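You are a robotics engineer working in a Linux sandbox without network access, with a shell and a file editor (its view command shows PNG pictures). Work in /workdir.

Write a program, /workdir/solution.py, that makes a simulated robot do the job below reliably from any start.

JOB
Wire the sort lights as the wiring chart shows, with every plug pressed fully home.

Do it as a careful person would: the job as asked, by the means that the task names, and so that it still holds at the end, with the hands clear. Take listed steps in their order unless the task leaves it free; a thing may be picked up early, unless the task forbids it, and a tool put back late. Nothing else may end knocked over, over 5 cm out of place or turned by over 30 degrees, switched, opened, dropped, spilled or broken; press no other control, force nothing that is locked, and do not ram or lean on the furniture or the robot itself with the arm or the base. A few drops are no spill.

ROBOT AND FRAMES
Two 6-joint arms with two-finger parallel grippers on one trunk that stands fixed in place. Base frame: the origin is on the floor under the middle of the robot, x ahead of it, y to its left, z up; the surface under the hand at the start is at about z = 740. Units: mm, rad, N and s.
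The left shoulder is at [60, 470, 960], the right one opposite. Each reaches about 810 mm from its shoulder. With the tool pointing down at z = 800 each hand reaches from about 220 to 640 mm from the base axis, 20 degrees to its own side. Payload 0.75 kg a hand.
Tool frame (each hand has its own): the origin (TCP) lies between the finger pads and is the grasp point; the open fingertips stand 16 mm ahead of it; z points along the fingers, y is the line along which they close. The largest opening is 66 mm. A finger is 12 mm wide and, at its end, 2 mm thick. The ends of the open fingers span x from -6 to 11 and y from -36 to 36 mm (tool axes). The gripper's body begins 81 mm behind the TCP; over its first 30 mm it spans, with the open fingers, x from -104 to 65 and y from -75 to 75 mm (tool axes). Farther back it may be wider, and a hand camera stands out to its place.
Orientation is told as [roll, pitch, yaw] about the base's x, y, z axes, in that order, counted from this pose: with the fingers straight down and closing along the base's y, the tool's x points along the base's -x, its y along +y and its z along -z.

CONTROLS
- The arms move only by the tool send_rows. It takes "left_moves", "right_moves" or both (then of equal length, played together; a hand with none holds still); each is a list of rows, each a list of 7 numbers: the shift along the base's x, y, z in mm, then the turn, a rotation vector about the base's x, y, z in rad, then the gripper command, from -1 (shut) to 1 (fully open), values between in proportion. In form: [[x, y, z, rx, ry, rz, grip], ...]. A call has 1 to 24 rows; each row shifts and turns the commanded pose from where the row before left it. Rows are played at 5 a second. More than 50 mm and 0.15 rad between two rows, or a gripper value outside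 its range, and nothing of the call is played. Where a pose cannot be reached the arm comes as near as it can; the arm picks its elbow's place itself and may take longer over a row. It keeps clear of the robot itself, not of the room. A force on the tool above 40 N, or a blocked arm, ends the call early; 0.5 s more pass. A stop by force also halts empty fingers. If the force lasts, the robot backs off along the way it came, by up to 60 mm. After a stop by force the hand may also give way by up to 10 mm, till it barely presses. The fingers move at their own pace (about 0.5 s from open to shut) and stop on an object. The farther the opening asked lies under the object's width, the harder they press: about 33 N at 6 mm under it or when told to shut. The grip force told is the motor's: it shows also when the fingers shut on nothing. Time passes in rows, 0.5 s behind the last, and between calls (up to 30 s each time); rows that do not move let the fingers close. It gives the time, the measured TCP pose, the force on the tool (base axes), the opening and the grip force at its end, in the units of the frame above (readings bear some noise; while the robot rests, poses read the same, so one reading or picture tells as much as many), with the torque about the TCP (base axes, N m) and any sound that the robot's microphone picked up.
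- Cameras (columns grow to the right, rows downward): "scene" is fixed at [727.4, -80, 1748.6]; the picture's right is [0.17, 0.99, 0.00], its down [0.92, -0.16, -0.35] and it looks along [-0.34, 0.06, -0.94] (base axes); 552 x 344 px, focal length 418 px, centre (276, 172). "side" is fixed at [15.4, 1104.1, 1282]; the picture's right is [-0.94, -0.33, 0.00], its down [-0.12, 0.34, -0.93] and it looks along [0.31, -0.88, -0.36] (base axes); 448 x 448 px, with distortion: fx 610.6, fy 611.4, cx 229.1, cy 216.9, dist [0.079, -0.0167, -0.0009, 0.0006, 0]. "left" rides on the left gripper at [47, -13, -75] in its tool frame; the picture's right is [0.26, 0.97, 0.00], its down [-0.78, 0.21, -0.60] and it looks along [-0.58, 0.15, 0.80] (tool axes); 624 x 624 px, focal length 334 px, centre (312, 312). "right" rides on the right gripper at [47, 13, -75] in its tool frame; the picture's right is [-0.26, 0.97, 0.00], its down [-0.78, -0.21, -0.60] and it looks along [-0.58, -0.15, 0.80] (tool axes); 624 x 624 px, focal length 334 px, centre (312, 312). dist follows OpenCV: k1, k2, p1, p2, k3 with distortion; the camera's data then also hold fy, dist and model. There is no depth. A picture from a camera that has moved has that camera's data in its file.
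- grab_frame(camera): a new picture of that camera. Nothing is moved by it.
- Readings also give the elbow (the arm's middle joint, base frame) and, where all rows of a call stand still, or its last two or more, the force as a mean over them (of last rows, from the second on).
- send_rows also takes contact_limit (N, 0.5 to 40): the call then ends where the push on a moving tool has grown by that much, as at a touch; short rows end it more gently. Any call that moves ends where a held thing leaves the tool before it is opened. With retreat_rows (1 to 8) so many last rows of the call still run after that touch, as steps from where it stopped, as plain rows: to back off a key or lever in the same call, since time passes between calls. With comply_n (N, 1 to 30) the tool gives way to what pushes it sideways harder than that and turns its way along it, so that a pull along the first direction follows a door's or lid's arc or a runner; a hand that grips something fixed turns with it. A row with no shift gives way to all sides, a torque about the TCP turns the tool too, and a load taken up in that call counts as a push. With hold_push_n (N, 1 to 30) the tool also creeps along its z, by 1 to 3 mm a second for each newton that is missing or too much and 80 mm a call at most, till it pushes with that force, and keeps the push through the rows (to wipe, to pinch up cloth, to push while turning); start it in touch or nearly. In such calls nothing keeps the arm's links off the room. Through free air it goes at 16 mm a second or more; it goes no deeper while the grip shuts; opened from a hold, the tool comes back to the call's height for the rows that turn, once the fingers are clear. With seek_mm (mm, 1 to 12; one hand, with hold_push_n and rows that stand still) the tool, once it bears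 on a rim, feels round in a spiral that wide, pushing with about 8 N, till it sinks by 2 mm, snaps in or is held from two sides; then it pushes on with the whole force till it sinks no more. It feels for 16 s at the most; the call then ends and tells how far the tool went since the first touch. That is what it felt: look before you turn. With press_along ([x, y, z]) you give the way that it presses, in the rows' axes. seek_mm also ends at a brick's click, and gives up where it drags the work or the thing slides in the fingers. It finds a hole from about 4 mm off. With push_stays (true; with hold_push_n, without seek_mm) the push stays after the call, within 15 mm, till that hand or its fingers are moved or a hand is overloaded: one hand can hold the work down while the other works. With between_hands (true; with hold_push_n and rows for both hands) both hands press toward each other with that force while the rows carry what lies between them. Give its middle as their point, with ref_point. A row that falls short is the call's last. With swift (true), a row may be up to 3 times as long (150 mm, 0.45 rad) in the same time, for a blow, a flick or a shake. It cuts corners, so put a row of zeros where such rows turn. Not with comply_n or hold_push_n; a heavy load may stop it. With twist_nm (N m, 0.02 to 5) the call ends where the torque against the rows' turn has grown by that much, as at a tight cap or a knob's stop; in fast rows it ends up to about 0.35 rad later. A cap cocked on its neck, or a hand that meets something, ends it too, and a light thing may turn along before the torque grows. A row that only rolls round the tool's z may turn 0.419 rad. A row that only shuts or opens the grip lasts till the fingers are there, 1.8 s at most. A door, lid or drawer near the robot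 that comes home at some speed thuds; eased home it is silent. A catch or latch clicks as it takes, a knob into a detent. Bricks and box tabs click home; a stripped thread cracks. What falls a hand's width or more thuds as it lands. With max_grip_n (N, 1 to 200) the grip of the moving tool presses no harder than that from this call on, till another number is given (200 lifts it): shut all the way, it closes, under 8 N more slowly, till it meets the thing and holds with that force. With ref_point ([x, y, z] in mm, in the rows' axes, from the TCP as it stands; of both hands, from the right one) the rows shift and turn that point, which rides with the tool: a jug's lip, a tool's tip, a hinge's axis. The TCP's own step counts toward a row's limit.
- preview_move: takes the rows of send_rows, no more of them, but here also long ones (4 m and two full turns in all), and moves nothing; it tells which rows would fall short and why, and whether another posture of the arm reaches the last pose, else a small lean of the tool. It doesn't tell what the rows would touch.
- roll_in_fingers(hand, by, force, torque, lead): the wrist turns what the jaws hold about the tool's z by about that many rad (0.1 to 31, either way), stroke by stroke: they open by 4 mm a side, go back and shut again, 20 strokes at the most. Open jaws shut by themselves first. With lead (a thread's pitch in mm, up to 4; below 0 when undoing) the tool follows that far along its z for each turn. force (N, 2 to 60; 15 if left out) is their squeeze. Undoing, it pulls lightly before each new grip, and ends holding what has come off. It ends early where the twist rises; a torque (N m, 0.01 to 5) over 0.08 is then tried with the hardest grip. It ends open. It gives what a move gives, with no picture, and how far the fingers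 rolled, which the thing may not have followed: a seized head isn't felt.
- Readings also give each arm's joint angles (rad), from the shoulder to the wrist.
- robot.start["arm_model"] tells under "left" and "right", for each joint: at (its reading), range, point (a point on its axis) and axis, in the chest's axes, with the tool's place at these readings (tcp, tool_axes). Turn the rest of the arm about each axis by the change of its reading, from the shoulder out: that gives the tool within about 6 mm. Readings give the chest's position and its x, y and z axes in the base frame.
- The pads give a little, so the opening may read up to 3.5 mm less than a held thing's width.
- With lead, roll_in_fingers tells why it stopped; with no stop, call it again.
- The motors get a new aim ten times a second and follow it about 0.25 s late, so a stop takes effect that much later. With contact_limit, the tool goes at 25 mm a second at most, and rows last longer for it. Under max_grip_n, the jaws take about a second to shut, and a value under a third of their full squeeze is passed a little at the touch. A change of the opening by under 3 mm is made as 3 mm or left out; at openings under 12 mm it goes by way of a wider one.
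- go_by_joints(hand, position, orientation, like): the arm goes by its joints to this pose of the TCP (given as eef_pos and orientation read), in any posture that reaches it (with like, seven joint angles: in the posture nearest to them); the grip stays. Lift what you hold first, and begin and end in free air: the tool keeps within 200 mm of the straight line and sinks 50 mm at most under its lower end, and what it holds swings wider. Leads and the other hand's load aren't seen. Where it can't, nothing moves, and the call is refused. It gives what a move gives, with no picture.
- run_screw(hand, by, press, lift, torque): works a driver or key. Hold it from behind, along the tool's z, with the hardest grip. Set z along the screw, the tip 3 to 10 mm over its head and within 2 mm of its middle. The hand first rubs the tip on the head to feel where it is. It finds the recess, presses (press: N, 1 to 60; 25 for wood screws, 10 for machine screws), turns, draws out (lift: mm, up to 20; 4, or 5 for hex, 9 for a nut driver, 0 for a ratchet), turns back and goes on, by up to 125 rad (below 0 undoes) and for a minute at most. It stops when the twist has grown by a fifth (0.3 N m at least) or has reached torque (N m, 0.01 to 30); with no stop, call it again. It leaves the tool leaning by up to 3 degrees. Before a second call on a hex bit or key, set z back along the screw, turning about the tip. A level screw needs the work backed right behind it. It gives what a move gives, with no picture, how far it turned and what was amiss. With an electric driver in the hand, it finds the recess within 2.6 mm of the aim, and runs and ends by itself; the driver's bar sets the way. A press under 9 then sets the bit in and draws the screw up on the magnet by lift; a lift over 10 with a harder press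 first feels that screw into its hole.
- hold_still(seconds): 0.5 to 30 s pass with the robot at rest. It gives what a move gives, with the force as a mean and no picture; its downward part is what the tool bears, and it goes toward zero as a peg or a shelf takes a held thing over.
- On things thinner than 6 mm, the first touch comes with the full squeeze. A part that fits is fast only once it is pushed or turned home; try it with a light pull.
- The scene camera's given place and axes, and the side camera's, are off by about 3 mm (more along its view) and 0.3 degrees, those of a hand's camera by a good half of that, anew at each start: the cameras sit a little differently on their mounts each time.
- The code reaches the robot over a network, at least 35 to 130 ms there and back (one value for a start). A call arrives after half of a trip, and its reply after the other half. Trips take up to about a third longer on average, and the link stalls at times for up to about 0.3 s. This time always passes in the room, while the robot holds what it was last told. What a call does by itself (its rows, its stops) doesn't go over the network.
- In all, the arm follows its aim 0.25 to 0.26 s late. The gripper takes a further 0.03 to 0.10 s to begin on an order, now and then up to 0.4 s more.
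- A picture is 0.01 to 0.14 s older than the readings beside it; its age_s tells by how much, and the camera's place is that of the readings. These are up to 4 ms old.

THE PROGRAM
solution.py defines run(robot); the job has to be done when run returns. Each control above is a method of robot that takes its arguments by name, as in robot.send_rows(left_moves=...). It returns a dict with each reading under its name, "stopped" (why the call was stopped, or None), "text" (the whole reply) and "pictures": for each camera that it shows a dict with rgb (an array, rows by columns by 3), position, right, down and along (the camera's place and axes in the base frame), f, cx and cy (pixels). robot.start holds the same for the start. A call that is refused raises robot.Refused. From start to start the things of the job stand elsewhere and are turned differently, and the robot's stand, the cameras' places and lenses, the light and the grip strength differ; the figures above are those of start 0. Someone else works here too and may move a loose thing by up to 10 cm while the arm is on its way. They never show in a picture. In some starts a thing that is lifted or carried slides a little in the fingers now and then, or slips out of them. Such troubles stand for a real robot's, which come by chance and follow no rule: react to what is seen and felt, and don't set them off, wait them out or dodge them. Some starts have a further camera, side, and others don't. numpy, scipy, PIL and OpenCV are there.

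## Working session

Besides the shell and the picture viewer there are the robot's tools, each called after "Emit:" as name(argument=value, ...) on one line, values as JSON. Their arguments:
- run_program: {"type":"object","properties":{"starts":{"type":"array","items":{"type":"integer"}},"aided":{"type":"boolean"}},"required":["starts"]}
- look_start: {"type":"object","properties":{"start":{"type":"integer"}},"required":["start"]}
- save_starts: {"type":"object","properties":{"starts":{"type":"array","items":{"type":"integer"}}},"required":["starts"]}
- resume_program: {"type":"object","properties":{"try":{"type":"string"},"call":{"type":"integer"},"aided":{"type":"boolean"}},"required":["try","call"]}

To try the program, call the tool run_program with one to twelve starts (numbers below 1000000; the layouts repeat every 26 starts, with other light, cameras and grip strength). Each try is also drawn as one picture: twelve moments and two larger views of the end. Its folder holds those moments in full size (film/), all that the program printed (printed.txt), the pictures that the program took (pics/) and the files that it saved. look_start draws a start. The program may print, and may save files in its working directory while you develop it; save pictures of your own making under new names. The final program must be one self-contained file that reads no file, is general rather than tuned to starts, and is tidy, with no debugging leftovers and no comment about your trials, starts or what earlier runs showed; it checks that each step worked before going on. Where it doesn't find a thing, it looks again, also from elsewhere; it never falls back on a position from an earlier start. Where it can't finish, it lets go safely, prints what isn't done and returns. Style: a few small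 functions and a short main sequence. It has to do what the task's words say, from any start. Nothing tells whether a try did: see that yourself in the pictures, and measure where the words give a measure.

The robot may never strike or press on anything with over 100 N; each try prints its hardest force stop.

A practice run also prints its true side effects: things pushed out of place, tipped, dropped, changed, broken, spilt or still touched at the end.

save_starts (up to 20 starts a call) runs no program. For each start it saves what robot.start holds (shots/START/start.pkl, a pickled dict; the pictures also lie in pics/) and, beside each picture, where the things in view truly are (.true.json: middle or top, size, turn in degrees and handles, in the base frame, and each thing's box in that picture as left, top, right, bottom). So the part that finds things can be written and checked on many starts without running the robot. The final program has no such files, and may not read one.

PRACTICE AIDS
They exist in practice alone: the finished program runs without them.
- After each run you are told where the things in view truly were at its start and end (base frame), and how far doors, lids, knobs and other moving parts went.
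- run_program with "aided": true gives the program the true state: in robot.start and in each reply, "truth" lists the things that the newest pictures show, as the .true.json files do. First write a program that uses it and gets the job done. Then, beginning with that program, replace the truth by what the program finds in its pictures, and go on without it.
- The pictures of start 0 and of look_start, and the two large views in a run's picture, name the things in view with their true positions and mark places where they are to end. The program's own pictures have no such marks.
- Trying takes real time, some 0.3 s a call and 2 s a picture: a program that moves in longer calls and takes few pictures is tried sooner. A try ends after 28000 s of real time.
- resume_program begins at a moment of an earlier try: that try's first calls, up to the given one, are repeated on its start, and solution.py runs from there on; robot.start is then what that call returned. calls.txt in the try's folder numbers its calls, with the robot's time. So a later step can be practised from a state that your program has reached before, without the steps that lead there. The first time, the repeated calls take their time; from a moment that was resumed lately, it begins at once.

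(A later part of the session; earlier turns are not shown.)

```bash
cd /workdir; cat dev/w_plug.py dev/w_cell.py
```

```text
from w_eye import *
import itertools

BODY = {'link': (28.0, 17.0, 14.0), 'scanner': (30.0, 18.0, 13.0), 'power': (30.0, 13.0, 13.0)}
SHELL = {'link': (13.0, 11.7, 8.0), 'scanner': (9.0, 12.0, 4.5), 'power': (10.0, 5.5, 5.5)}
CORNERS = np.array([(a, b, c) for a in (-1, 1) for b in (-1, 1) for c in (-1, 1)], float)


class Plug:
    """The middle of a plug body's front face, and its axes: toward the tip, along its width, along its thickness."""

    def __init__(self, kind, place, axes, score=0.0):
        self.kind, self.place, self.axes, self.score = kind, place, axes, score

    def at(self, local):
        return self.place + local @ self.axes.T

    def moved(self, change):
        pivot = -BODY[self.kind][0] / 2 * X
        axes = self.axes @ rot(change[3:6])
        return Plug(self.kind, self.at(pivot + change[:3]) - axes @ pivot, axes, self.score)

    def carried(self, p, R):
        return Plug(self.kind, p + R @ self.place, R @ self.axes, self.score)

    def middle(self):
        return self.at(-BODY[self.kind][0] / 2 * X)

    def tip(self):
        return self.at(SHELL[self.kind][0] * X)

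    def lowest(self):
        body, shell = np.array(BODY[self.kind]), np.array(SHELL[self.kind])
        return min(self.at((CORNERS - X) * body / 2 - 1.5 * CORNERS)[:, 2].min() - 1.5, self.at((CORNERS + X) * shell / 2 - CORNERS)[:, 2].min() - 1)


def ramp(value, low, high):
    return np.clip((value - low) / (high - low), 0, 1)


def bench_colour(view):
    logs = np.log(view.rgb[view.free > 0] + 6)
    return np.median(logs[(logs[:, 1] - logs[:, 0] > 0.12) & (logs[:, 1] > logs[:, 2] - 0.05)], 0)


def lead_mask(view, kind):
    """How much each pixel looks like a lead of this kind; colours are taken against the bench's green."""
    if kind in view.masks:
        return view.masks[kind]
    red, green, blue = (np.log(cv2.GaussianBlur(view.rgb, (0, 0), 0.8) + 6) - view.bench).transpose(2, 0, 1)
    warm, cold = red - green - 0.23, blue - green - 0.12
    orange = ramp(-cold / np.maximum(warm, 0.05), 0.35, 0.65)
    if kind == 'link':
        mask = ramp(warm, 0.08, 0.32) * orange
    elif kind == 'power':
        mask = ramp(warm, 0.2, 0.55) * (1 - orange)
    else:
        mask = ramp(warm + 0.6 * cold, -0.2, -0.08) * ramp(warm, 0.25, 0.1) * ramp(cold, 0.32, 0.18) * ramp(green, 0.05, -0.2)
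    return view.masks.setdefault(kind, (mask * view.free).astype(np.float32))


def spot_plugs(view, kind, xs, ys, ground):
    """Plugs that lie about level: a body of the lead's colour with a cord behind it, and nothing such beside or before it."""
    z = ground + 9
    mask, valid = view.from_above(lead_mask(view, kind) ** 2, xs, ys, z)
    length, width, thickness = BODY[kind]
    a, b = np.meshgrid(*[np.arange(-22, 23) * (xs[1] - xs[0])] * 2, indexing='ij')
    angles, scores = np.radians(np.arange(0, 360, 10)), []
    for angle in angles:
        along, aside = a * np.cos(angle) + b * np.sin(angle), np.abs(b * np.cos(angle) - a * np.sin(angle))
        parts = ((1.0, (np.abs(along) < length / 2 - 1) & (aside < (width + thickness) / 4 - 1.5)),
                 (-0.7, (np.abs(along) < length / 2) & (aside > width / 2 + 3) & (aside < width / 2 + 9)),
                 (-0.35, (along > length / 2 + 3) & (along < length / 2 + 13) & (aside < 4)),
                 (-0.35, (along < -length / 2 - 4) & (along > -length / 2 - 12) & (aside > 6) & (aside < 11)),
                 (0.35, (along < -length / 2 - 2) & (along > -length / 2 - 18) & (aside < 2.5)))
        scores.append(cv2.filter2D(mask, -1, sum(k * part / part.sum() for k, part in parts).astype(np.float32)))
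    best = np.max(scores, 0) * cv2.erode(valid.astype(np.uint8), np.ones((19, 19)))
    found = []
    while best.max() > 0.92 and len(found) < 12:
        i, j = np.unravel_index(best.argmax(), best.shape)
        axes = rot(angles[np.argmax([score[i, j] for score in scores])] * Z)
        found.append(Plug(kind, np.array([xs[i], ys[j], z]) + axes[:, 0] * length / 2, axes, float(best[i, j])))
        found[-1].view, found[-1].ground = view, ground
        for x, y, _ in found[-1].at(np.outer([-10, -length, -length - 12], X)):
            best[np.hypot(*np.meshgrid(xs - x, ys - y, indexing='ij')) < 13] = 0
    return found


def trace_cord(view, plug):
    """Pixels along the cord that leaves a plug, as far as it can be followed; it goes straight on at crossings."""
    mask, length = cv2.GaussianBlur(lead_mask(view, plug.kind), (0, 0), 1.0), BODY[plug.kind][0]
    back, at = view.project(plug.at(np.outer([-length + 2, -length - 3], X)))
    step, heading, path = np.linalg.norm(at - back), np.arctan2(*(at - back)[::-1]), [at]
    for _ in range(70):
        turns = np.linspace(-0.7, 0.7, 21)
        ways = step * np.c_[np.cos(heading + turns), np.sin(heading + turns)]
        support = view.sample(mask, path[-1] + ways[:, None] * np.arange(0.5, 2.6, 0.5)[:, None]).mean(1)
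        best = np.argmax(support - 0.4 * turns ** 2)
        if support[best] < 0.2:
            break
        heading += turns[best]
        path.append(path[-1] + ways[best])


def box_outline(view, plug, corners, radius):
    """Points (in the plug's axes) on the outline of a box with rounded edges, with their normals in the picture."""
    pixels = view.project(plug.at(corners))
    hull = cv2.convexHull(pixels.astype(np.float32), returnPoints=False).ravel()
    found = []
    for i, j in zip(hull, np.roll(hull, 1)):
        along = pixels[j] - pixels[i]
        if np.linalg.norm(along) > 5:
            normal = unit(along[::-1] * [-1, 1])
            normal *= np.sign(normal @ (pixels[i] - pixels.mean(0)))
            found += [(corners[i] + t * (corners[j] - corners[i]), normal, radius) for t in np.linspace(0.06, 0.94, int(np.clip(np.linalg.norm(along) / 4, 3, 14)))]
    return found, pixels[hull].astype(np.float32)


def outline(view, plug):
    """Outline points, normals and radii of body, cord and shell, and which of them belong to the shell."""
    body, shell = np.array(BODY[plug.kind]), np.array(SHELL[plug.kind])
    found, hull = box_outline(view, plug, (CORNERS - X) * body / 2 - 1.6 * CORNERS, 1.6)
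    ends = view.project(plug.at(np.array([0 * X, -body[0] * X])))
    normal = unit((ends[1] - ends[0])[::-1] * [-1, 1] + 1e-6)
    others = [(-(body[0] + back) * X, k * normal, radius) for back, radius in ((4, 3.2), (6, 2.9), (11, 2.2), (14, 2.2), (17, 2.2)) for k in (1, -1)]
    if plug.kind == 'power':
        metal = [(ahead * X, k * normal, shell[1] / 2) for ahead in np.linspace(2, 8, 5) for k in (1, -1)]
    else:
        metal = box_outline(view, plug, (CORNERS + X) * (shell - 1.5 * X) / 2 - 0.2 * CORNERS, 0.2)[0]
        metal = [part for part in metal if abs(part[1] @ normal) > 0.7]
    scale = view.f / np.linalg.norm(plug.place - view.place)
    others, metal = ([part for part in group if cv2.pointPolygonTest(hull, view.project(plug.at(part[0])).tolist(), True) < -1.6 * scale - 2] for group in (others, metal))
    points, normals, radii = map(np.array, zip(*found, *others, *metal))
    return points, normals, radii, np.arange(len(points)) >= len(found) + len(others)


def fit_plug(views, start, doubts):
    """Fit a plug's outline to its pictures and score it by the last. doubts(plug) gives what is known besides, in standard deviations."""
    layers = [(-cv2.GaussianBlur(lead_mask(view, start.kind), (0, 0), 0.7), cv2.GaussianBlur(np.sqrt(view.rgb), (0, 0), 0.7)) for view in views]
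    scales = [view.f / np.linalg.norm(start.place - view.place) for view in views]
    x = np.zeros(6 + 2 * len(views))
    for span in (5.0, 4.0, 3.0, 2.0, 1.4, 0.0, 0.0):
        outlines = [outline(view, start.moved(x)) for view in views]

        def edge(x, i):
            points, normals, radii, _ = outlines[i]
            points = start.moved(x).at(points)
            return views[i].project(points) + normals * (radii * views[i].f / np.linalg.norm(points - views[i].place, axis=1))[:, None] + x[6 + 2 * i:8 + 2 * i]

        targets, trusts, widths = [], [], []
        for i, (view, (mask, colour), scale, (_, normals, _, metal)) in enumerate(zip(views, layers, scales, outlines)):
            shift, strength = find_edges(view, mask, edge(x, i), normals, max(round(span * scale), 3))
            trust = np.clip(strength / 0.15, 0, 1) ** 2 * ~metal
            if not span:
                shift, strength = find_edges(view, colour, edge(x, i), normals, 2.5, True)
                trust = np.clip(strength / 0.5, 0, 1) ** 2
            targets.append(edge(x, i) + shift[:, None] * normals)
            trusts.append(trust)
            widths.append(np.full(len(shift), max(span * scale / 3, 0.6)))
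        trust, width = np.concatenate(trusts), np.concatenate(widths)

        def misfit(x):
            sways = [x[6 + 2 * i:8 + 2 * i] / (scale * (1.5 if i < len(views) - 1 else 0.01)) for i, scale in enumerate(scales)]
            return np.concatenate([np.sum((edge(x, i) - targets[i]) * outlines[i][1], 1) for i in range(len(views))] + [doubts(start.moved(x))] + sways)

        miss, J = slopes(misfit, x, 1e-3)
        step = np.zeros(len(x))
        for _ in range(4):
            left = (miss + J @ step)[:len(trust)]
            weight = np.r_[trust / (1 + (left / width) ** 2) / (1.5 * width) ** 2, np.ones(len(miss) - len(trust))]
            step = -np.linalg.solve(J.T @ (J * weight[:, None]) + np.diag(np.r_[[0.01] * 3, [10] * 3, np.zeros(len(x) - 6)]), J.T @ (weight * miss))
        x = x + step
    plug = start.moved(x)
    plug.score = float(np.mean((np.sqrt(trust) * np.exp(-(left / 0.9) ** 2))[-len(trusts[-1]):])) - 0.003 * float(np.sum(np.square(doubts(plug))))
    return plug


def fit_lying(views, seen):
    """The full pose of a plug that rests on the bench or on a unit: flat or on its side, level or with its tip down."""
    def doubts(plug):
        return [(plug.lowest() - seen.ground) / 2.0, plug.axes[2, 0] / 0.3, plug.axes[2, 1] * plug.axes[2, 2] / 0.2]

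    level = rot(np.arctan2(seen.axes[1, 0], seen.axes[0, 0]) * Z)
    sight, fits = unit(seen.middle() - views[0].place), []
    for roll, pitch in itertools.product((0.0,) if seen.kind == 'power' else (0.0, np.pi / 2), (0.0, 0.35)):
        start = Plug(seen.kind, 0 * X, level @ rot(pitch * Y) @ rot(roll * X))
        start.place = seen.middle() - start.middle()
        start.place = start.place + sight * (seen.ground - start.lowest()) / sight[2]
        fits.append(fit_plug(views, start, doubts))
    LOG('  lying', *[f'{p.score:.2f} {p.middle()[2]:.0f} {describe(p).round()}' for p in fits])  # DEV
    best = max(fits, key=lambda plug: plug.score - 0.05 * abs(plug.axes[2, 1]))
    best.view, best.ground = views[-1], seen.ground
    return best


def fit_near(view, expected, spread, starts):
    """The pose of a plug that is expected here; spread is in its own axes, starts are changes to try from."""
    def doubts(plug):
        return np.r_[(plug.middle() - expected.middle()) @ expected.axes, turn_of(expected.axes.T @ plug.axes)] / spread

    return max((fit_plug([view], expected.moved(np.array(start, float)), doubts) for start in starts), key=lambda plug: plug.score)


def describe(plug):  # DEV
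    return np.degrees([np.arctan2(plug.axes[1, 0], plug.axes[0, 0]), -np.arcsin(plug.axes[2, 0]), np.arctan2(plug.axes[2, 1], plug.axes[2, 2])])  # DEV
from w_plug import *
import copy

HAND_POINTS = np.array([(x, y, z) for z, xs, ys in ((-10, (-10, 10), (-22, 22)), (-35, (-16, 16), (-32, 32)), (-60, (-22, 22), (-42, 0, 42)),
                                                    (-81, (-32, 32), (-75, -38, 0, 38, 75)), (-111, (-32, 32), (-75, 0, 75)),
                                                    (-72, (65,), (-25, 25)), (-100, (65,), (-25, 25)),
                                                    (-81, (-104, -80, -55), (-22, 0, 22)), (-120, (-104, -70), (-22, 22)),
                                                    (-170, (-40, 40), (-40, 40))) for x in xs for y in ys], float)
TRUNK = np.array([(-300, -610, 0), (185, 610, 845)])


def roomy(q):
    """Whether a posture leaves every joint some way to go."""
    return q[1] < 1.13 and 0.6 < q[2] < 2.85 and max(abs(q[3]), abs(q[5])) < 2.8


def strain(q):
    """How poor a posture is: nearly stretched, nearly folded, or with the wrist nearly straight or wound up."""
    stretch = max(ramp(q[1], 1.0, 1.13), ramp(q[2], 0.9, 0.6))
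    return 3 * stretch + 3 * ramp(q[2], 2.55, 2.85) + 3 * ramp(abs(q[4]), 0.45, 0.15) + 2 * ramp(max(abs(q[3]), abs(q[5])), 2.3, 2.8)


def detour(arm, a, b):
    """The cost of going between two postures, with the turning that the tool does beyond need."""
    turns = [arm.forward(a + t * (b - a))[1] for t in (0, 0.25, 0.5, 0.75, 1)]
    angle = lambda A, B: np.arccos(np.clip((np.sum(A * B) - 1) / 2, -1, 1))
    return 0.2 * np.abs(b - a)[3:].sum() + 1.5 * (sum(map(angle, turns, turns[1:])) - angle(turns[0], turns[-1]))


def route(arm, poses, start=None):
    """The cheapest postures for a list of poses, each with its choices of (place, axes, cost); and that cost."""
    best = [(0.0, [] if start is None else [start])]
    for choices in poses:
        options = [(q, cost + 0.5 * strain(q)) for p, R, cost in choices for q in arm.postures(p, R) if roomy(q)]
        if not options:
            return np.inf, []
        best = [min(((total + cost + (detour(arm, path[-1], q) if path else 0), path + [q]) for total, path in best), key=lambda way: way[0]) for q, cost in options]
    return min(best, key=lambda way: way[0])


def patch(middle, deep, wide):
    """A grid of points round a place."""
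    return np.array([middle + a * deep * X + b * wide * Y for a in np.linspace(-1, 1, 7) for b in np.linspace(-1, 1, 7)])


class Cell:
    """The two arms, and what is known of the bench."""

    def __init__(self, robot):
        self.robot = robot
        self.arms = [Arm(robot, 'left'), Arm(robot, 'right')]
        self.survey = Survey(*locate_row(robot.start['pictures']))
        self.busy, self.seated, self.loose, self.untouched, self.tried, self.landing = list(self.arms), [], [], [], [], 0.0
        for arm in self.arms:
            p, R = arm.pose()
            arm.eye = View(robot.start['pictures'][arm.side], arm.side)
            arm.eye.place, arm.eye.axes, arm.eye.bench = (arm.eye.place - p) @ R, R.T @ arm.eye.axes, bench_colour(arm.eye)

    def socket(self, name):
        return self.survey.point(SOCKETS[name] * Y)

    def bench(self, before, y):
        """The place on the bench that lies so far before the line of sockets."""
        return np.array([self.survey.state[0] - before, y, BENCH])

    def before_row(self, ys):
        """Those of these places across the bench that lie before the row, and not beyond its ends."""
        return [y for y in ys if -545 < y - self.survey.state[1] < 215]

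    def picture(self, arm):
        view = View(self.robot.grab_frame(camera=arm.side)['pictures'][arm.side], arm.side, arm.opening)
        view.bench, view.change = arm.eye.bench, self.survey.update(view, arm.sign, arm.q)
        for each in self.arms:
            each.offsets, each.shift = np.split(self.survey.errors(each.sign)[:9], [6])
        return view

    def clearance(self, p, R, arches=False):
        """How far the hand, its fingertips aside, stays from bench, units, chart, trunk, and seated plugs or the arches of their cords."""
        boxes = [((-900, -900, -200), (900, 900, BENCH - TOP)), ((FRONT, -560, -50), (BACK, 266, 0)),
                 ((BAND, -560, -50), (BACK, 266, 26)), ((115, -600, -50), (400, 400, 300)), TRUNK - self.survey.state[:3]]
        reach = np.array([45, 20, 130]) if arches else np.array([7, 9, 45])
        boxes += [(SOCKETS[name] * Y - reach, SOCKETS[name] * Y + reach) for name in self.seated]
        low, high = np.transpose(boxes, (1, 0, 2))
        points = (p + HAND_POINTS @ R.T - self.survey.state[:3])[:, None]
        outside = np.maximum(low - points, points - high)
        return (np.linalg.norm(np.maximum(outside, 0), axis=2) + np.minimum(outside.max(2), 0)).min()

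    def way(self, arm, q, margin, hump=0, arches=False):
        """A path to a posture, with as small a hump as keeps the hand clear."""
        room = lambda path: min(self.clearance(*arm.forward(each)[:2], arches) for each in path)
        margin = min(margin, room([arm.q, q]) - 3)
        paths = [arm.swing(arm.q, q, hump + more) for more in (0, 40, 90, 160)]
        return next((path for path in paths if room(path) > margin), max(paths, key=room))

    def move(self, arm, q):
        room = [self.clearance(*arm.forward(arm.q + t * (q - arm.q))[:2], True) for t in np.linspace(0, 1, 16)]
        if min(room) < min(30, room[0] - 3, room[-1] - 3) or not arm.jump(q):
            arm.travel(self.way(arm, q, 30, arches=True))

    def park(self, arm):
        place = np.array([360.0, -440.0 * arm.sign, 1010.0])
        options = [q for roll in (0, 180) for q in arm.postures(place, tool_axes(25 * arm.sign, 10, roll))]
        self.move(arm, min(options, key=lambda q: np.abs(q - arm.q).sum()))
        self.busy = [each for each in self.busy if each is not arm]

    def go(self, arm, q):
        """Bring an empty hand to a posture, once the other arm is out of the way."""
        for other in [each for each in self.busy if each is not arm]:
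            self.park(other)
        self.busy = [arm]
        self.move(arm, q)

    def viewpoints(self, arm, points, distance, wish):
        """Postures from which the hand's camera sees these points, with their costs."""
        eye = copy.copy(arm.eye)
        for yaw, tilt, roll, low in itertools.product(range(-90, 91, 30), (-15, 5, 25, 45), (0, 180), (-0.12, -0.3)):
            R = tool_axes(yaw, tilt, roll)
            sight = R @ unit(np.array([low, -0.06 * arm.sign, 1]))
            eye.place, eye.axes = points.mean(0) - distance * sight, R @ arm.eye.axes
            p = eye.place - R @ arm.eye.place
            postures = [q for q in arm.postures(p, R) if roomy(q)]
            if postures and self.clearance(p, R) > 25:
                cost = 14 * (1 - eye.shows(points).mean()) + 4 * np.linalg.norm(sight - unit(wish)) + 5 * ramp(self.clearance(p, R, True), 40, 0)
                yield from ((cost + 0.7 * strain(q) + np.abs(q - arm.q).sum() / 4 + 1.5 * (arm not in self.busy), arm, q) for q in postures)

    def look(self, points, distance, wish=-Z, arms=None):
        """A picture of these points, taken about along the wished direction with the fingers open."""
        options = [option for arm in arms or self.arms for option in self.viewpoints(arm, points, distance, wish)]
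        if not options:
            raise Trouble('no place to look from')
        _, arm, q = min(options, key=lambda option: option[0])
        self.go(arm, q)
        if arm.opening < 60:
            arm.set_opening(66)
        return self.picture(arm)

    def look_for_plugs(self, points, distance, wish=-Z, arms=None):
        """The loose plugs on a patch of the bench; they replace what was remembered there."""
        view, row = self.look(points, distance, wish, arms), self.survey.state[0]
        xs, ys = np.arange(row - 330, row - 10, 1.5), points[:, 1].mean() + np.arange(-240, 240, 1.5)
        in_sight = lambda plug: view.shows(plug.middle() + CORNERS * [14, 14, 0]).all() and abs(plug.middle()[1] - ys.mean()) < 220
        found = [plug for kind in BODY for plug in spot_plugs(view, kind, xs, ys, BENCH) if in_sight(plug) and 35 < row - plug.middle()[0] < 300]
        self.loose = [old for old in self.loose if not in_sight(old) and not any(same_place(old, new, 15) for new in found)] + found
        KEEP('look', view, plugs=found)  # DEV
        LOG('look', points.mean(0), view.shows(points).mean(), *[(p.kind[0], *p.middle()[:2].round().astype(int).tolist(), round(describe(p)[0]), round(p.score, 2)) for p in found])  # DEV
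        return found

    def calibrate(self):
        """Let each hand see the row from postures that differ much, which brings out the errors of its joints."""
        for arm in self.arms:
            points, used = patch(self.bench(-10, -270 * arm.sign) + (TOP - BENCH) * Z, 40, 100), []
            points[:, 1] += np.clip(points[:, 1].mean(), self.socket('D IN')[1], self.socket('SCANNER DATA')[1]) - points[:, 1].mean()
            options = [option for distance in (190, 260) for option in self.viewpoints(arm, points, distance, np.array([0.5, 0, -1]))]
            for _ in range(4):
                q = min(options, key=lambda option: option[0] - 2.5 * min((np.linalg.norm(option[2] - old) for old in used), default=0))[2]
                used.append(q)
                self.go(arm, q)
                KEEP('cal', self.picture(arm))  # DEV
                continue  # DEV
                self.picture(arm)

    def sweep(self):
        """Look over the whole bench before the row."""
        for y in np.linspace(220, -460, 5) + self.survey.state[1]:
            self.look_for_plugs(patch(self.bench(135, y), 85, 115), 310, arms=[self.arms[int(y < 0)]])


def same_place(a, b, within):
    return np.linalg.norm((a.middle() - b.middle())[:2]) < within
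```

```bash
cd /workdir; cat dev/w_arm.py dev/w_eye.py
```

```text
import cv2
import numpy as np
from scipy.spatial.transform import Rotation

from devlog import *  # DEV
X, Y, Z = np.eye(3)
DOWN = np.diag([-1.0, 1.0, -1.0])
UPPER_ARM, FOREARM, HAND = np.array([59.55, 0.0, 300.0]), 300.0, 199.7
LIMITS = np.array([[-3.05, -1.81, 0.04, -3.05, -1.83, -3.05], [3.05, 1.22, 3.10, 3.05, 2.19, 3.05]])
STIFFNESS = np.array([175, 200, 300, 40, 80, 16.0])
LEAD_LOW = np.array([-0.002, -0.044, -0.012, -0.004, -0.002, -0.005])
LEAD_HIGH = np.array([0.002, -0.006, 0.003, 0.003, 0.006, 0.003])


def rot(v):
    return cv2.Rodrigues(np.asarray(v, float))[0]


def turn_of(R):
    return Rotation.from_matrix(R).as_rotvec()


def unit(v):
    return v / np.linalg.norm(v)


def tool_axes(yaw=0.0, tilt=0.0, roll=0.0):
    """Fingers down, leant forward by tilt, turned by yaw and rolled about themselves (degrees)."""
    yaw, tilt, roll = np.radians([yaw, tilt, roll])
    return rot(yaw * Z) @ rot(-tilt * Y) @ DOWN @ rot(roll * Z)


def forward(sign, q):
    """Tool place, tool axes and Jacobian of an arm; sign is -1 for the left one."""
    R, at, axes, points = np.eye(3), np.array([60.0, -470.0 * sign, 960.0]), [], []
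    for angle, axis, link in zip(q, (sign * Z, Y, Y, sign * Z, Y, sign * Z), (0 * Z, UPPER_ARM, FOREARM * Z, 0 * Z, 0 * Z, HAND * Z)):
        axes.append(R @ axis)
        points.append(at)
        R = R @ rot(axis * angle)
        at = at + R @ link
    return at, R, np.vstack([np.cross(axes, at - np.array(points)).T, np.transpose(axes)])


def inverse(sign, p, R):
    """The two elbow-up postures for a tool pose, or none if it is out of reach."""
    w = p - HAND * R[:, 2] - [60.0, -470.0 * sign, 960.0]
    upper, reach = np.linalg.norm(UPPER_ARM), np.linalg.norm(w)
    bend = (reach ** 2 - upper ** 2 - FOREARM ** 2) / (2 * upper * FOREARM)
    if abs(bend) > 0.985:
        return []
    bend, slant, heading = np.arccos(bend), np.arctan2(UPPER_ARM[0], UPPER_ARM[2]), np.arctan2(w[1], w[0])
    q2 = np.arctan2(np.hypot(w[0], w[1]), w[2]) - np.arctan2(FOREARM * np.sin(bend), upper + FOREARM * np.cos(bend)) - slant
    M = (rot(heading * Z) @ rot((q2 + bend + slant) * Y)).T @ R
    return [np.array([sign * heading, q2, bend + slant, sign * np.arctan2(k * M[1, 2], k * M[0, 2]),
                      k * np.arccos(np.clip(M[2, 2], -1, 1)), sign * np.arctan2(k * M[2, 1], -k * M[2, 0])]) for k in (1, -1)]


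class Trouble(Exception):
    """A step did not work, and has to be made anew."""


class Arm:
    """An arm that is moved in true coordinates; its soft joints are led by what their friction and weight take."""

    def __init__(self, robot, side):
        self.robot, self.side, self.sign = robot, side, -1 if side == 'left' else 1
        self.offsets, self.shift = np.zeros(6), np.zeros(3)
        self.grip, self.aim, self.snapped = 1.0, None, False
        self.take(robot.start)

    def take(self, reply):
        self.reply = reply
        self.q = np.delete(reply[self.side + '_joint angles'], 2)
        self.opening = reply[self.side + '_opening']
        self.snapped |= any(line.startswith('heard') and ('snap' in line or 'click' in line) for line in reply.get('text', '').split('\n'))

    def forward(self, q):
        p, R, J = forward(self.sign, q + self.offsets)
        return p + self.shift, R, J

    def pose(self):
        p, R, _ = self.forward(self.q)
        return p + self.reply[self.side + '_eef_pos'] - forward(self.sign, self.q)[0], R

    def postures(self, p, R):
        found = [q - self.offsets for q in inverse(self.sign, p - self.shift, R)]
        return [q for q in found if np.all((q > LIMITS[0] + 0.04) & (q < LIMITS[1] - 0.04))]

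    def solve(self, p, R, near):
        found = self.postures(p, R)
        return min(found, key=lambda q: np.abs(q - near).sum()) if found else None

    def straight(self, q, p, R, step=25.0):
        """Postures along a straight line from posture q to a pose; None if the wrist would have to flip."""
        a, A, _ = self.forward(q)
        shift, turn, path = p - a, turn_of(R @ A.T), [q]
        count = int(max(np.linalg.norm(shift) / step, np.linalg.norm(turn) / 0.1)) + 1
        for t in np.arange(1, count + 1) / count:
            path.append(self.solve(a + t * shift, rot(t * turn) @ A, path[-1]))
            if path[-1] is None or np.abs(path[-1] - path[-2]).max() > 0.6:
                return None
        return path[1:]

    def swing(self, q, goal, hump=0.0):
        """Postures that turn the wrist's joints evenly while the tool goes straight, or over a hump, to the goal."""
        a, b, path = self.forward(q)[0], self.forward(goal)[0], []
        count = int(max(np.linalg.norm(b - a) / 28, np.abs(goal - q).max() / 0.13)) + 1
        for t in np.arange(1, count + 1) / count:
            between = q + t * (goal - q)
            for _ in range(3):
                p, _, J = self.forward(between)
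                between[:3] += np.linalg.solve(J[:3, :3].T @ J[:3, :3] + 3000 * np.eye(3), J[:3, :3].T @ (a + t * (b - a) + hump * np.sin(np.pi * t) * Z - p))
                between[2] = max(between[2], 0.5)
            path.append(between)
        return path[:-1] + [goal]

    def jump(self, q):
        """Go to a posture by the joints; False if the robot refuses."""
        aim = q + np.where(q > self.q, LEAD_HIGH, LEAD_LOW)
        p, R, _ = forward(self.sign, aim)
        try:
            self.take(self.robot.go_by_joints(hand=self.side, position=p.tolist(), like=np.insert(aim, 2, 0).tolist(),
                                              orientation=Rotation.from_matrix(R @ DOWN).as_euler('xyz').tolist()))
        except self.robot.Refused:
            LOG('REFUSED', self.side, self.q, q, self.forward(q)[0])  # DEV
            return False
        LOG('jump', self.side, self.forward(q)[0], q, self.q - q, self.reply['time_s'])  # DEV
        self.aim = None if self.reply['stopped'] else aim
        if self.reply['stopped']:
            raise Trouble(self.reply['stopped'])
        return True

    def send(self, rows):
        self.take(self.robot.send_rows(**{self.side + '_moves': [[*map(float, row), self.grip] for row in rows]}))
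        if self.reply['stopped']:
            self.aim = None
            raise Trouble(self.reply['stopped'])

    def play(self, aims):
        poses, rows = [forward(self.sign, q) for q in [self.aim, *aims]], []
        for (a, A, _), (b, B, _) in zip(poses, poses[1:]):
            row = np.r_[b - a, turn_of(B @ A.T)]
            parts = int(max(np.linalg.norm(row[:3]) / 49, np.linalg.norm(row[3:]) / 0.148)) + 1
            rows += [row / parts] * parts
        for i in range(0, len(rows), 24):
            self.send(rows[i:i + 24])
        self.aim = aims[-1]

    def follow(self, path):
        if self.aim is None:
            self.aim = self.q + (LEAD_LOW + LEAD_HIGH) / 2
        aims, lead = [], np.clip(self.aim - self.q, LEAD_LOW, LEAD_HIGH)
        for a, b in zip([self.q, *path], path):
            lead = np.where(b - a > 2e-4, LEAD_HIGH, np.where(b - a < -2e-4, LEAD_LOW, lead))
            aims.append(b + lead)
        self.play(aims)
        LOG('follow', self.side, len(path), self.forward(path[-1])[0], path[-1], self.q - path[-1], self.reply['time_s'])  # DEV

    def travel(self, path):
        """Go along a path in free air; by the joints, piece by piece, where the wrist is nearly straight."""
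        bends = np.array([self.q, *path])[:, 4]
        if self.aim is not None and (bends.min() > 0.25 or bends.max() < -0.25):
            self.follow(path)
        else:
            for piece in np.array_split(np.array(path), len(path) // 7 + 1):
                if not self.jump(piece[-1]):
                    self.follow(piece)
        if np.abs(self.q - path[-1]).max() > 0.25:
            self.jump(path[-1])
        if np.linalg.norm(self.pose()[0] - self.forward(path[-1])[0]) > 30:
            raise Trouble('the arm has not arrived')

    def line(self, p, R, step=20.0):
        path = self.straight(self.q, p, R, step)
        if path is None:
            raise Trouble('no straight way')
        if self.aim is not None or not self.jump(path[-1]):
            self.follow(path)

    def back_off(self, back, up):
        """Draw the hand upward and, as far as its reach allows, back along its fingers, whatever it was last told."""
        p, R = self.pose()
        shifts = [up * Z - share * back * R[:, 2] for share in (1, 0.6, 0.3, 0)]
        shift = next((shift for shift in shifts if any(q[2] > 0.5 for q in self.postures(p + shift, R))), shifts[-1])
        self.aim = None
        self.send([np.r_[shift, 0 * Z] / 3] * 3)

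    def set_opening(self, opening):
        self.grip = max(opening / 33.0 - 1.0, -1.0)
        self.send([np.zeros(6)])

    def nudge(self, point, goal, R):
        """One small correction that brings a point (in tool axes) to the goal; only joints with a real need are stirred."""
        a, A = self.pose()
        J, weight = self.forward(self.q)[2], np.array([1, 1, 0.5, 60, 60, 60])
        J[:3] += np.cross(J[3:].T, A @ point).T
        J, error = J * weight[:, None], np.r_[goal - a - A @ point, turn_of(R @ A.T)] * weight
        need, lead = np.linalg.solve(J.T @ J + 300 * np.eye(6), J.T @ error), self.aim - self.q
        edge = np.where(need > 0, np.clip(lead, LEAD_HIGH - 0.002, LEAD_HIGH + 0.012), np.clip(lead, LEAD_LOW - 0.012, LEAD_LOW + 0.002))
        self.play([np.where(np.abs(need) > [0.0007, 0.002, 0.002, 0.003, 0.002, 0.004], self.q + need + edge, self.aim + 0.5 * need)])

    def settle(self, point, goal, R, within, tries=8):
        for _ in range(tries):
            a, A = self.pose()
            error = a + A @ point - goal
            LOG('  settle', error)  # DEV
            if np.linalg.norm(error[:2]) < within and error[2] < 1.5:
                return
            self.nudge(point, goal + np.clip(error[2], -2, 0) * Z, R)

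    def push(self, point, force):
        """Aim the joints so that the hand bears straight down with this force at a point (in tool axes)."""
        _, R, J = self.forward(self.q)
        way = np.linalg.lstsq(J, np.r_[-Z, 0 * Z], rcond=1e-4)[0] * (force > 0)
        edge = (LEAD_LOW + LEAD_HIGH) / 2 + (LEAD_HIGH - LEAD_LOW) / 2 * np.tanh(way / 5e-4)
        aim = self.q + edge + J.T @ np.r_[-force * Z, np.cross(R @ point, -force * Z)] / 1000 / STIFFNESS
        self.play([(self.aim + aim) / 2, aim])
from w_arm import *
from scipy.ndimage import map_coordinates

BENCH, TOP = 740.0, 782.0
FRONT, BAND, BACK = -30.1, 33.8, 78.0
SLATE = (50, 62, 80)
UNITS = [(229.9, 69.8, SLATE), (139.4, 80.2, SLATE), (0.0, 157.0, SLATE), (-142.8, 87.5, (170, 40, 40)),
         (-240.8, 87.5, (35, 65, 160)), (-338.9, 87.5, (190, 160, 20)), (-436.9, 87.5, (25, 100, 50)), (-525.8, 65.5, SLATE)]
SOCKETS = {'POWER DC': 229.9, 'SCANNER DATA': 139.4, 'CONTROLLER DC': 50.6, 'CONTROLLER DATA': 0.0, 'CONTROLLER OUT': -50.6,
           'A IN': -120.8, 'A OUT': -164.8, 'B IN': -218.8, 'B OUT': -262.8, 'C IN': -316.9, 'C OUT': -360.9,
           'D IN': -414.9, 'D OUT': -458.9, 'BUZZER IN': -525.8}


class View:
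    """A picture, the pose of its camera, and the pixels that the fingers leave free."""

    def __init__(self, picture, side=None, opening=66.0):
        self.rgb, self.f = picture['rgb'].astype(np.float32), picture['f']
        self.centre = np.array([picture['cx'], picture['cy']]) - 0.5
        self.place = np.array(picture['position'], float)
        self.axes = Rotation.from_matrix(np.c_[picture['right'], picture['down'], picture['along']]).as_matrix()
        free = np.ones(self.rgb.shape[:2], np.uint8)
        if side:
            wide = np.array([[(0, 199), (209, 195), (211, 232), (-22, 624), (-22, 624)], [(624, 340), (415, 254), (403, 285), (462, 624), (624, 624)]])
            shut = np.array([[(0, 226), (296, 217), (294, 252), (172, 624), (0, 624)], [(624, 344), (346, 234), (333, 268), (358, 624), (624, 624)]])
            for finger in shut + (wide - shut) * (opening - 16) / 50:
                cv2.fillPoly(free, [finger.astype(np.int32)], 0)
        self.free, self.masks = free[:, ::-1].copy() if side == 'right' else free, {}

    def project(self, points, change=None):
        place, axes = (self.place, self.axes) if change is None else self.moved(change)
        local = (points - place) @ axes
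        return self.centre + self.f * local[..., :2] / np.maximum(local[..., 2:], 1.0)

    def moved(self, change):
        return self.place + change[:3], rot(change[3:]) @ self.axes

    def sample(self, image, pixels):
        return map_coordinates(image, [pixels[..., 1], pixels[..., 0]], order=1, cval=0.0)

    def shows(self, points):
        """Which of these points are in plain sight, from not too far aside."""
        sights = points - self.place
        return (self.sample(self.free, self.project(points)) > 0) & (-sights[..., 2] > np.hypot(sights[..., 0], sights[..., 1]))

    def on_plane(self, pixels, z):
        rays = np.c_[(pixels - self.centre) / self.f, np.ones(len(pixels))] @ self.axes.T
        return self.place + rays * (z - self.place[2]) / np.minimum(rays[:, 2:], -0.01)

    def from_above(self, image, xs, ys, z):
        """The image laid on a level plane (rows along x, columns along y), and where it is valid."""
        grid = self.project(np.stack([*np.meshgrid(xs, ys, indexing='ij'), np.full((len(xs), len(ys)), z)], -1)).astype(np.float32)
        return cv2.remap(image, grid, None, cv2.INTER_LINEAR), cv2.remap(self.free, grid, None, cv2.INTER_NEAREST) > 0


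def socket_outline(name):
    """Points on the edge of a socket and their normals, which point from dark to light."""
    if name.endswith('DC'):
        angle = np.arange(12) * np.pi / 6
        normals = np.c_[np.cos(angle), np.sin(angle), 0 * angle]
        return 3.3 * normals + SOCKETS[name] * Y, normals
    return rectangle(SOCKETS[name] * Y, 5.8 if name.endswith('DATA') else 9.2, 13.2, 4)


def segment(a, b, normal, count):
    share = (np.arange(count)[:, None] + 0.5) / count
    return a * (1 - share) + b * share, np.tile(normal, (count, 1))


def rectangle(middle, deep, wide, count):
    sides = [segment(middle + k * a * u / 2 - (b / 2 - 1) * v, middle + k * a * u / 2 + (b / 2 - 1) * v, k * u, count)
             for k in (1, -1) for a, u, b, v in ((deep, X, wide, Y), (wide, Y, deep, X))]
    return [np.vstack(part) for part in zip(*sides)]


def row_edges():
    parts = [socket_outline(name) for name in SOCKETS]
    points, normals = rectangle(58.2 * X, 25.1, 80.7, 6)
    parts.append((points, -normals))
    for y, width, _ in UNITS:
        parts.append(segment(BAND * X + (y - width / 2 + 4) * Y, BAND * X + (y + width / 2 - 4) * Y, -X, 14))
        parts.append(segment(FRONT * X + (y - width / 2 + 4) * Y, FRONT * X + (y + width / 2 - 4) * Y, X, 4))
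        parts += [segment((FRONT + 4) * X + (y + k * width / 2) * Y, (BAND - 3) * X + (y + k * width / 2) * Y, -k * Y, 4) for k in (1, -1)]
    return [np.vstack(part) for part in zip(*parts)]


def features(rgb):
    """Local contrast and two colour differences, none of which depends much on the light."""
    red, green, blue = np.log(rgb + 12).transpose(2, 0, 1)
    layers = np.dstack([np.minimum(np.minimum(red, green), blue), red - green, (red + green) / 2 - blue]).astype(np.float32)
    return np.clip(layers - cv2.GaussianBlur(layers, (0, 0), 8), -0.5, 0.5)


def match_row(view, xs, ys):
    """How well the row of units fits with the middle of its controller at each of these places (2 mm apart)."""
    pattern = np.full((70, 440, 3), (70, 100, 85), np.float32)
    for y, width, colour in UNITS:
        columns = slice(round((y - width / 2 + 590) / 2), round((y + width / 2 + 590) / 2))
        pattern[round((FRONT + 44) / 2):, columns][:32], pattern[round((BAND + 44) / 2):round((BACK + 44) / 2), columns] = (160, 165, 175), colour
    for y in SOCKETS.values():
        cv2.circle(pattern, (round((y + 590) / 2), 22), 2, (20, 20, 20), -1)
    seen, valid = view.from_above(view.rgb, np.arange(xs[0] - 44, xs[-1] + 95, 2), np.arange(ys[0] - 590, ys[-1] + 289, 2), TOP)
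    seen = features(np.where(valid[..., None], seen, seen[valid].mean(0) if valid.any() else 0)) * valid[..., None]
    return cv2.matchTemplate(seen, features(pattern), cv2.TM_CCORR)


def find_edges(view, image, pixels, normals, span, either_way=False):
    """Where the image rises most steeply along each normal within span pixels, and how steeply."""
    steps = np.arange(-span, span + 0.1, 0.5)
    track = pixels[:, None] + steps[:, None] * normals[:, None]
    values = np.stack([view.sample(layer, track) for layer in np.atleast_3d(image).transpose(2, 0, 1)], -1)
    slope = values[:, 2:] - values[:, :-2]
    slope = np.linalg.norm(slope, axis=2) if either_way else slope[..., 0]
    best = np.clip(np.argmax(slope * np.exp(-0.7 * (steps[1:-1] / span) ** 2), 1), 1, slope.shape[1] - 2)
    a, b, c = (slope[np.arange(len(best)), best + k] for k in (-1, 0, 1))
    shift = steps[best + 1] + 0.5 * np.clip(0.5 * (a - c) / np.minimum(a - 2 * b + c, -1e-6), -1, 1)
    return shift, np.where(view.sample(view.free, track).min(1) > 0, b, 0.0)


def image_normals(view, points, normals, change=None):
    pixels = view.project(points, change)
    along = view.project(points + np.cross(Z, normals), change) - pixels
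    across = along[:, ::-1] * [-1, 1] / (np.linalg.norm(along, axis=1, keepdims=True) + 1e-9)
    return pixels, across * np.sign(np.sum(across * (view.project(points + normals, change) - pixels), 1, keepdims=True))


def slopes(function, x, step):
    base = function(x)
    return base, np.transpose([(function(x + h * e) - base) / h for e, h in zip(np.eye(len(x)), np.broadcast_to(step, len(x)))])


def fit_row(view, points, normals, prior, change):
    """Correct the camera's pose till the edges fit; gives the change, its spread, and how many edges agree of how many."""
    grey = cv2.GaussianBlur(np.log(view.rgb.min(2) + 20), (0, 0), 0.8)
    pixels = view.project(points, change)
    shown = view.sample(view.free, pixels) > 0
    points, normals, weight = points[shown], normals[shown], np.linalg.inv(prior)
    if len(points) < 30:
        return change, prior, 0, len(points)
    for span in (12, 10, 8, 6, 5, 4, 3, 3):
        pixels, across = image_normals(view, points, normals, change)
        shift, strength = find_edges(view, grey, pixels, across, span)
        _, J = slopes(lambda c: np.sum((view.project(points, c) - pixels) * across, 1), change, [0.1] * 3 + [1e-4] * 3)
        step = np.zeros(6)
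        for _ in range(4):
            trust = np.clip(strength / 0.12, 0, 1) ** 2 / (1 + ((shift - J @ step) / (span / 5)) ** 2) / (span / 2.5) ** 2
            spread = np.linalg.inv(J.T @ (J * trust[:, None]) + weight)
            step = spread @ (J.T @ (trust * shift) - weight @ change)
        change = change + step
    return change, spread, int(np.sum((np.abs(shift - J @ step) < 1) & (strength > 0.05))), len(points)


class Survey:
    """Keeps the place of the row and the errors of both arms, refined by every picture that shows the row."""
    ARM_SPREAD = np.r_[np.radians([0.8, 0.5, 0.5, 2, 2, 2]), [1.5] * 3, [1.5] * 3, [0.003] * 3]
    PICTURE_SPREAD = np.r_[[0.8] * 3, [0.004] * 3]

    def __init__(self, x, y):
        self.state = np.r_[x, y, TOP, 0.0, np.zeros(30)]
        self.spread = np.diag(np.r_[8, 8, 0.5, 0.004, self.ARM_SPREAD, self.ARM_SPREAD] ** 2)
        self.edges = row_edges()

    def errors(self, sign, state=None):
        return (self.state if state is None else state)[4:].reshape(2, -1)[int(sign > 0)]

    def camera(self, state, sign, q, place, axes):
        errors = self.errors(sign, state)
        (a, A, _), (b, B, _) = forward(sign, q), forward(sign, q + errors[:6])
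        return b + errors[6:9] + B @ (A.T @ (place - a) + errors[9:12]), B @ rot(errors[12:]) @ A.T @ axes

    def point(self, offset):
        return self.state[:3] + offset @ rot(self.state[3] * Z).T

    def update(self, view, sign, q):
        """Set the view's pose by the kinematics; gives the change of pose that the row asks for, if it is seen well."""
        read = sign, q, view.place, view.axes
        view.place, view.axes = self.camera(self.state, *read)

        def relative(state):
            place, axes = self.camera(state, *read)
            back = rot((self.state[3] - state[3]) * Z)
            return np.r_[self.state[:3] + back @ (place - state[:3]), turn_of(back @ axes @ view.axes.T)]

        _, H = slopes(relative, self.state, 1e-4)
        prior = H @ self.spread @ H.T + np.diag(self.PICTURE_SPREAD ** 2)
        points, normals = self.point(self.edges[0]), self.edges[1]
        starts = [np.zeros(6)]
        if np.trace(prior[3:, 3:]) > 0.012 ** 2:
            near = np.arange(-30, 31, 2)
            i, j = np.unravel_index(match_row(view, self.state[0] + near, self.state[1] + near).argmax(), (len(near),) * 2)
            starts.append(np.r_[-near[i], -near[j], np.zeros(4)])
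        change, spread, agree, shown = max((fit_row(view, points, normals, prior, start) for start in starts), key=lambda fit: fit[2])
        LOG('  row', agree, shown, float(change @ np.linalg.solve(prior, change)), change[:3], np.degrees(change[3:]))  # DEV
        if agree < max(25, 0.4 * shown) or change @ np.linalg.solve(prior, change) > 50:
            return None
        fitted, before = view.moved(change), self.state
        gain = self.spread @ H.T @ np.linalg.inv(prior)
        self.state, self.spread = self.state + gain @ change, self.spread - gain @ (prior - spread) @ gain.T
        view.place, view.axes = self.camera(self.state, *read)
        onward = rot((self.state[3] - before[3]) * Z)
        return np.r_[self.state[:3] + onward @ (fitted[0] - before[:3]) - view.place, turn_of(onward @ fitted[1] @ view.axes.T)]


def locate_row(pictures):
    """The middle of the controller, from the fixed camera and, less sharply, from the hands' cameras."""
    xs, ys, score = np.arange(420, 660, 2), np.arange(-100, 500, 2), 0
    for name, side, blur in (('scene', None, 3), ('left', 'left', 9), ('right', 'right', 9)):
        score = score + cv2.GaussianBlur(cv2.dilate(match_row(View(pictures[name], side), xs, ys), np.ones((blur, blur))), (0, 0), blur / 2)
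    i, j = np.unravel_index(score.argmax(), score.shape)
    return xs[i], ys[j]
```

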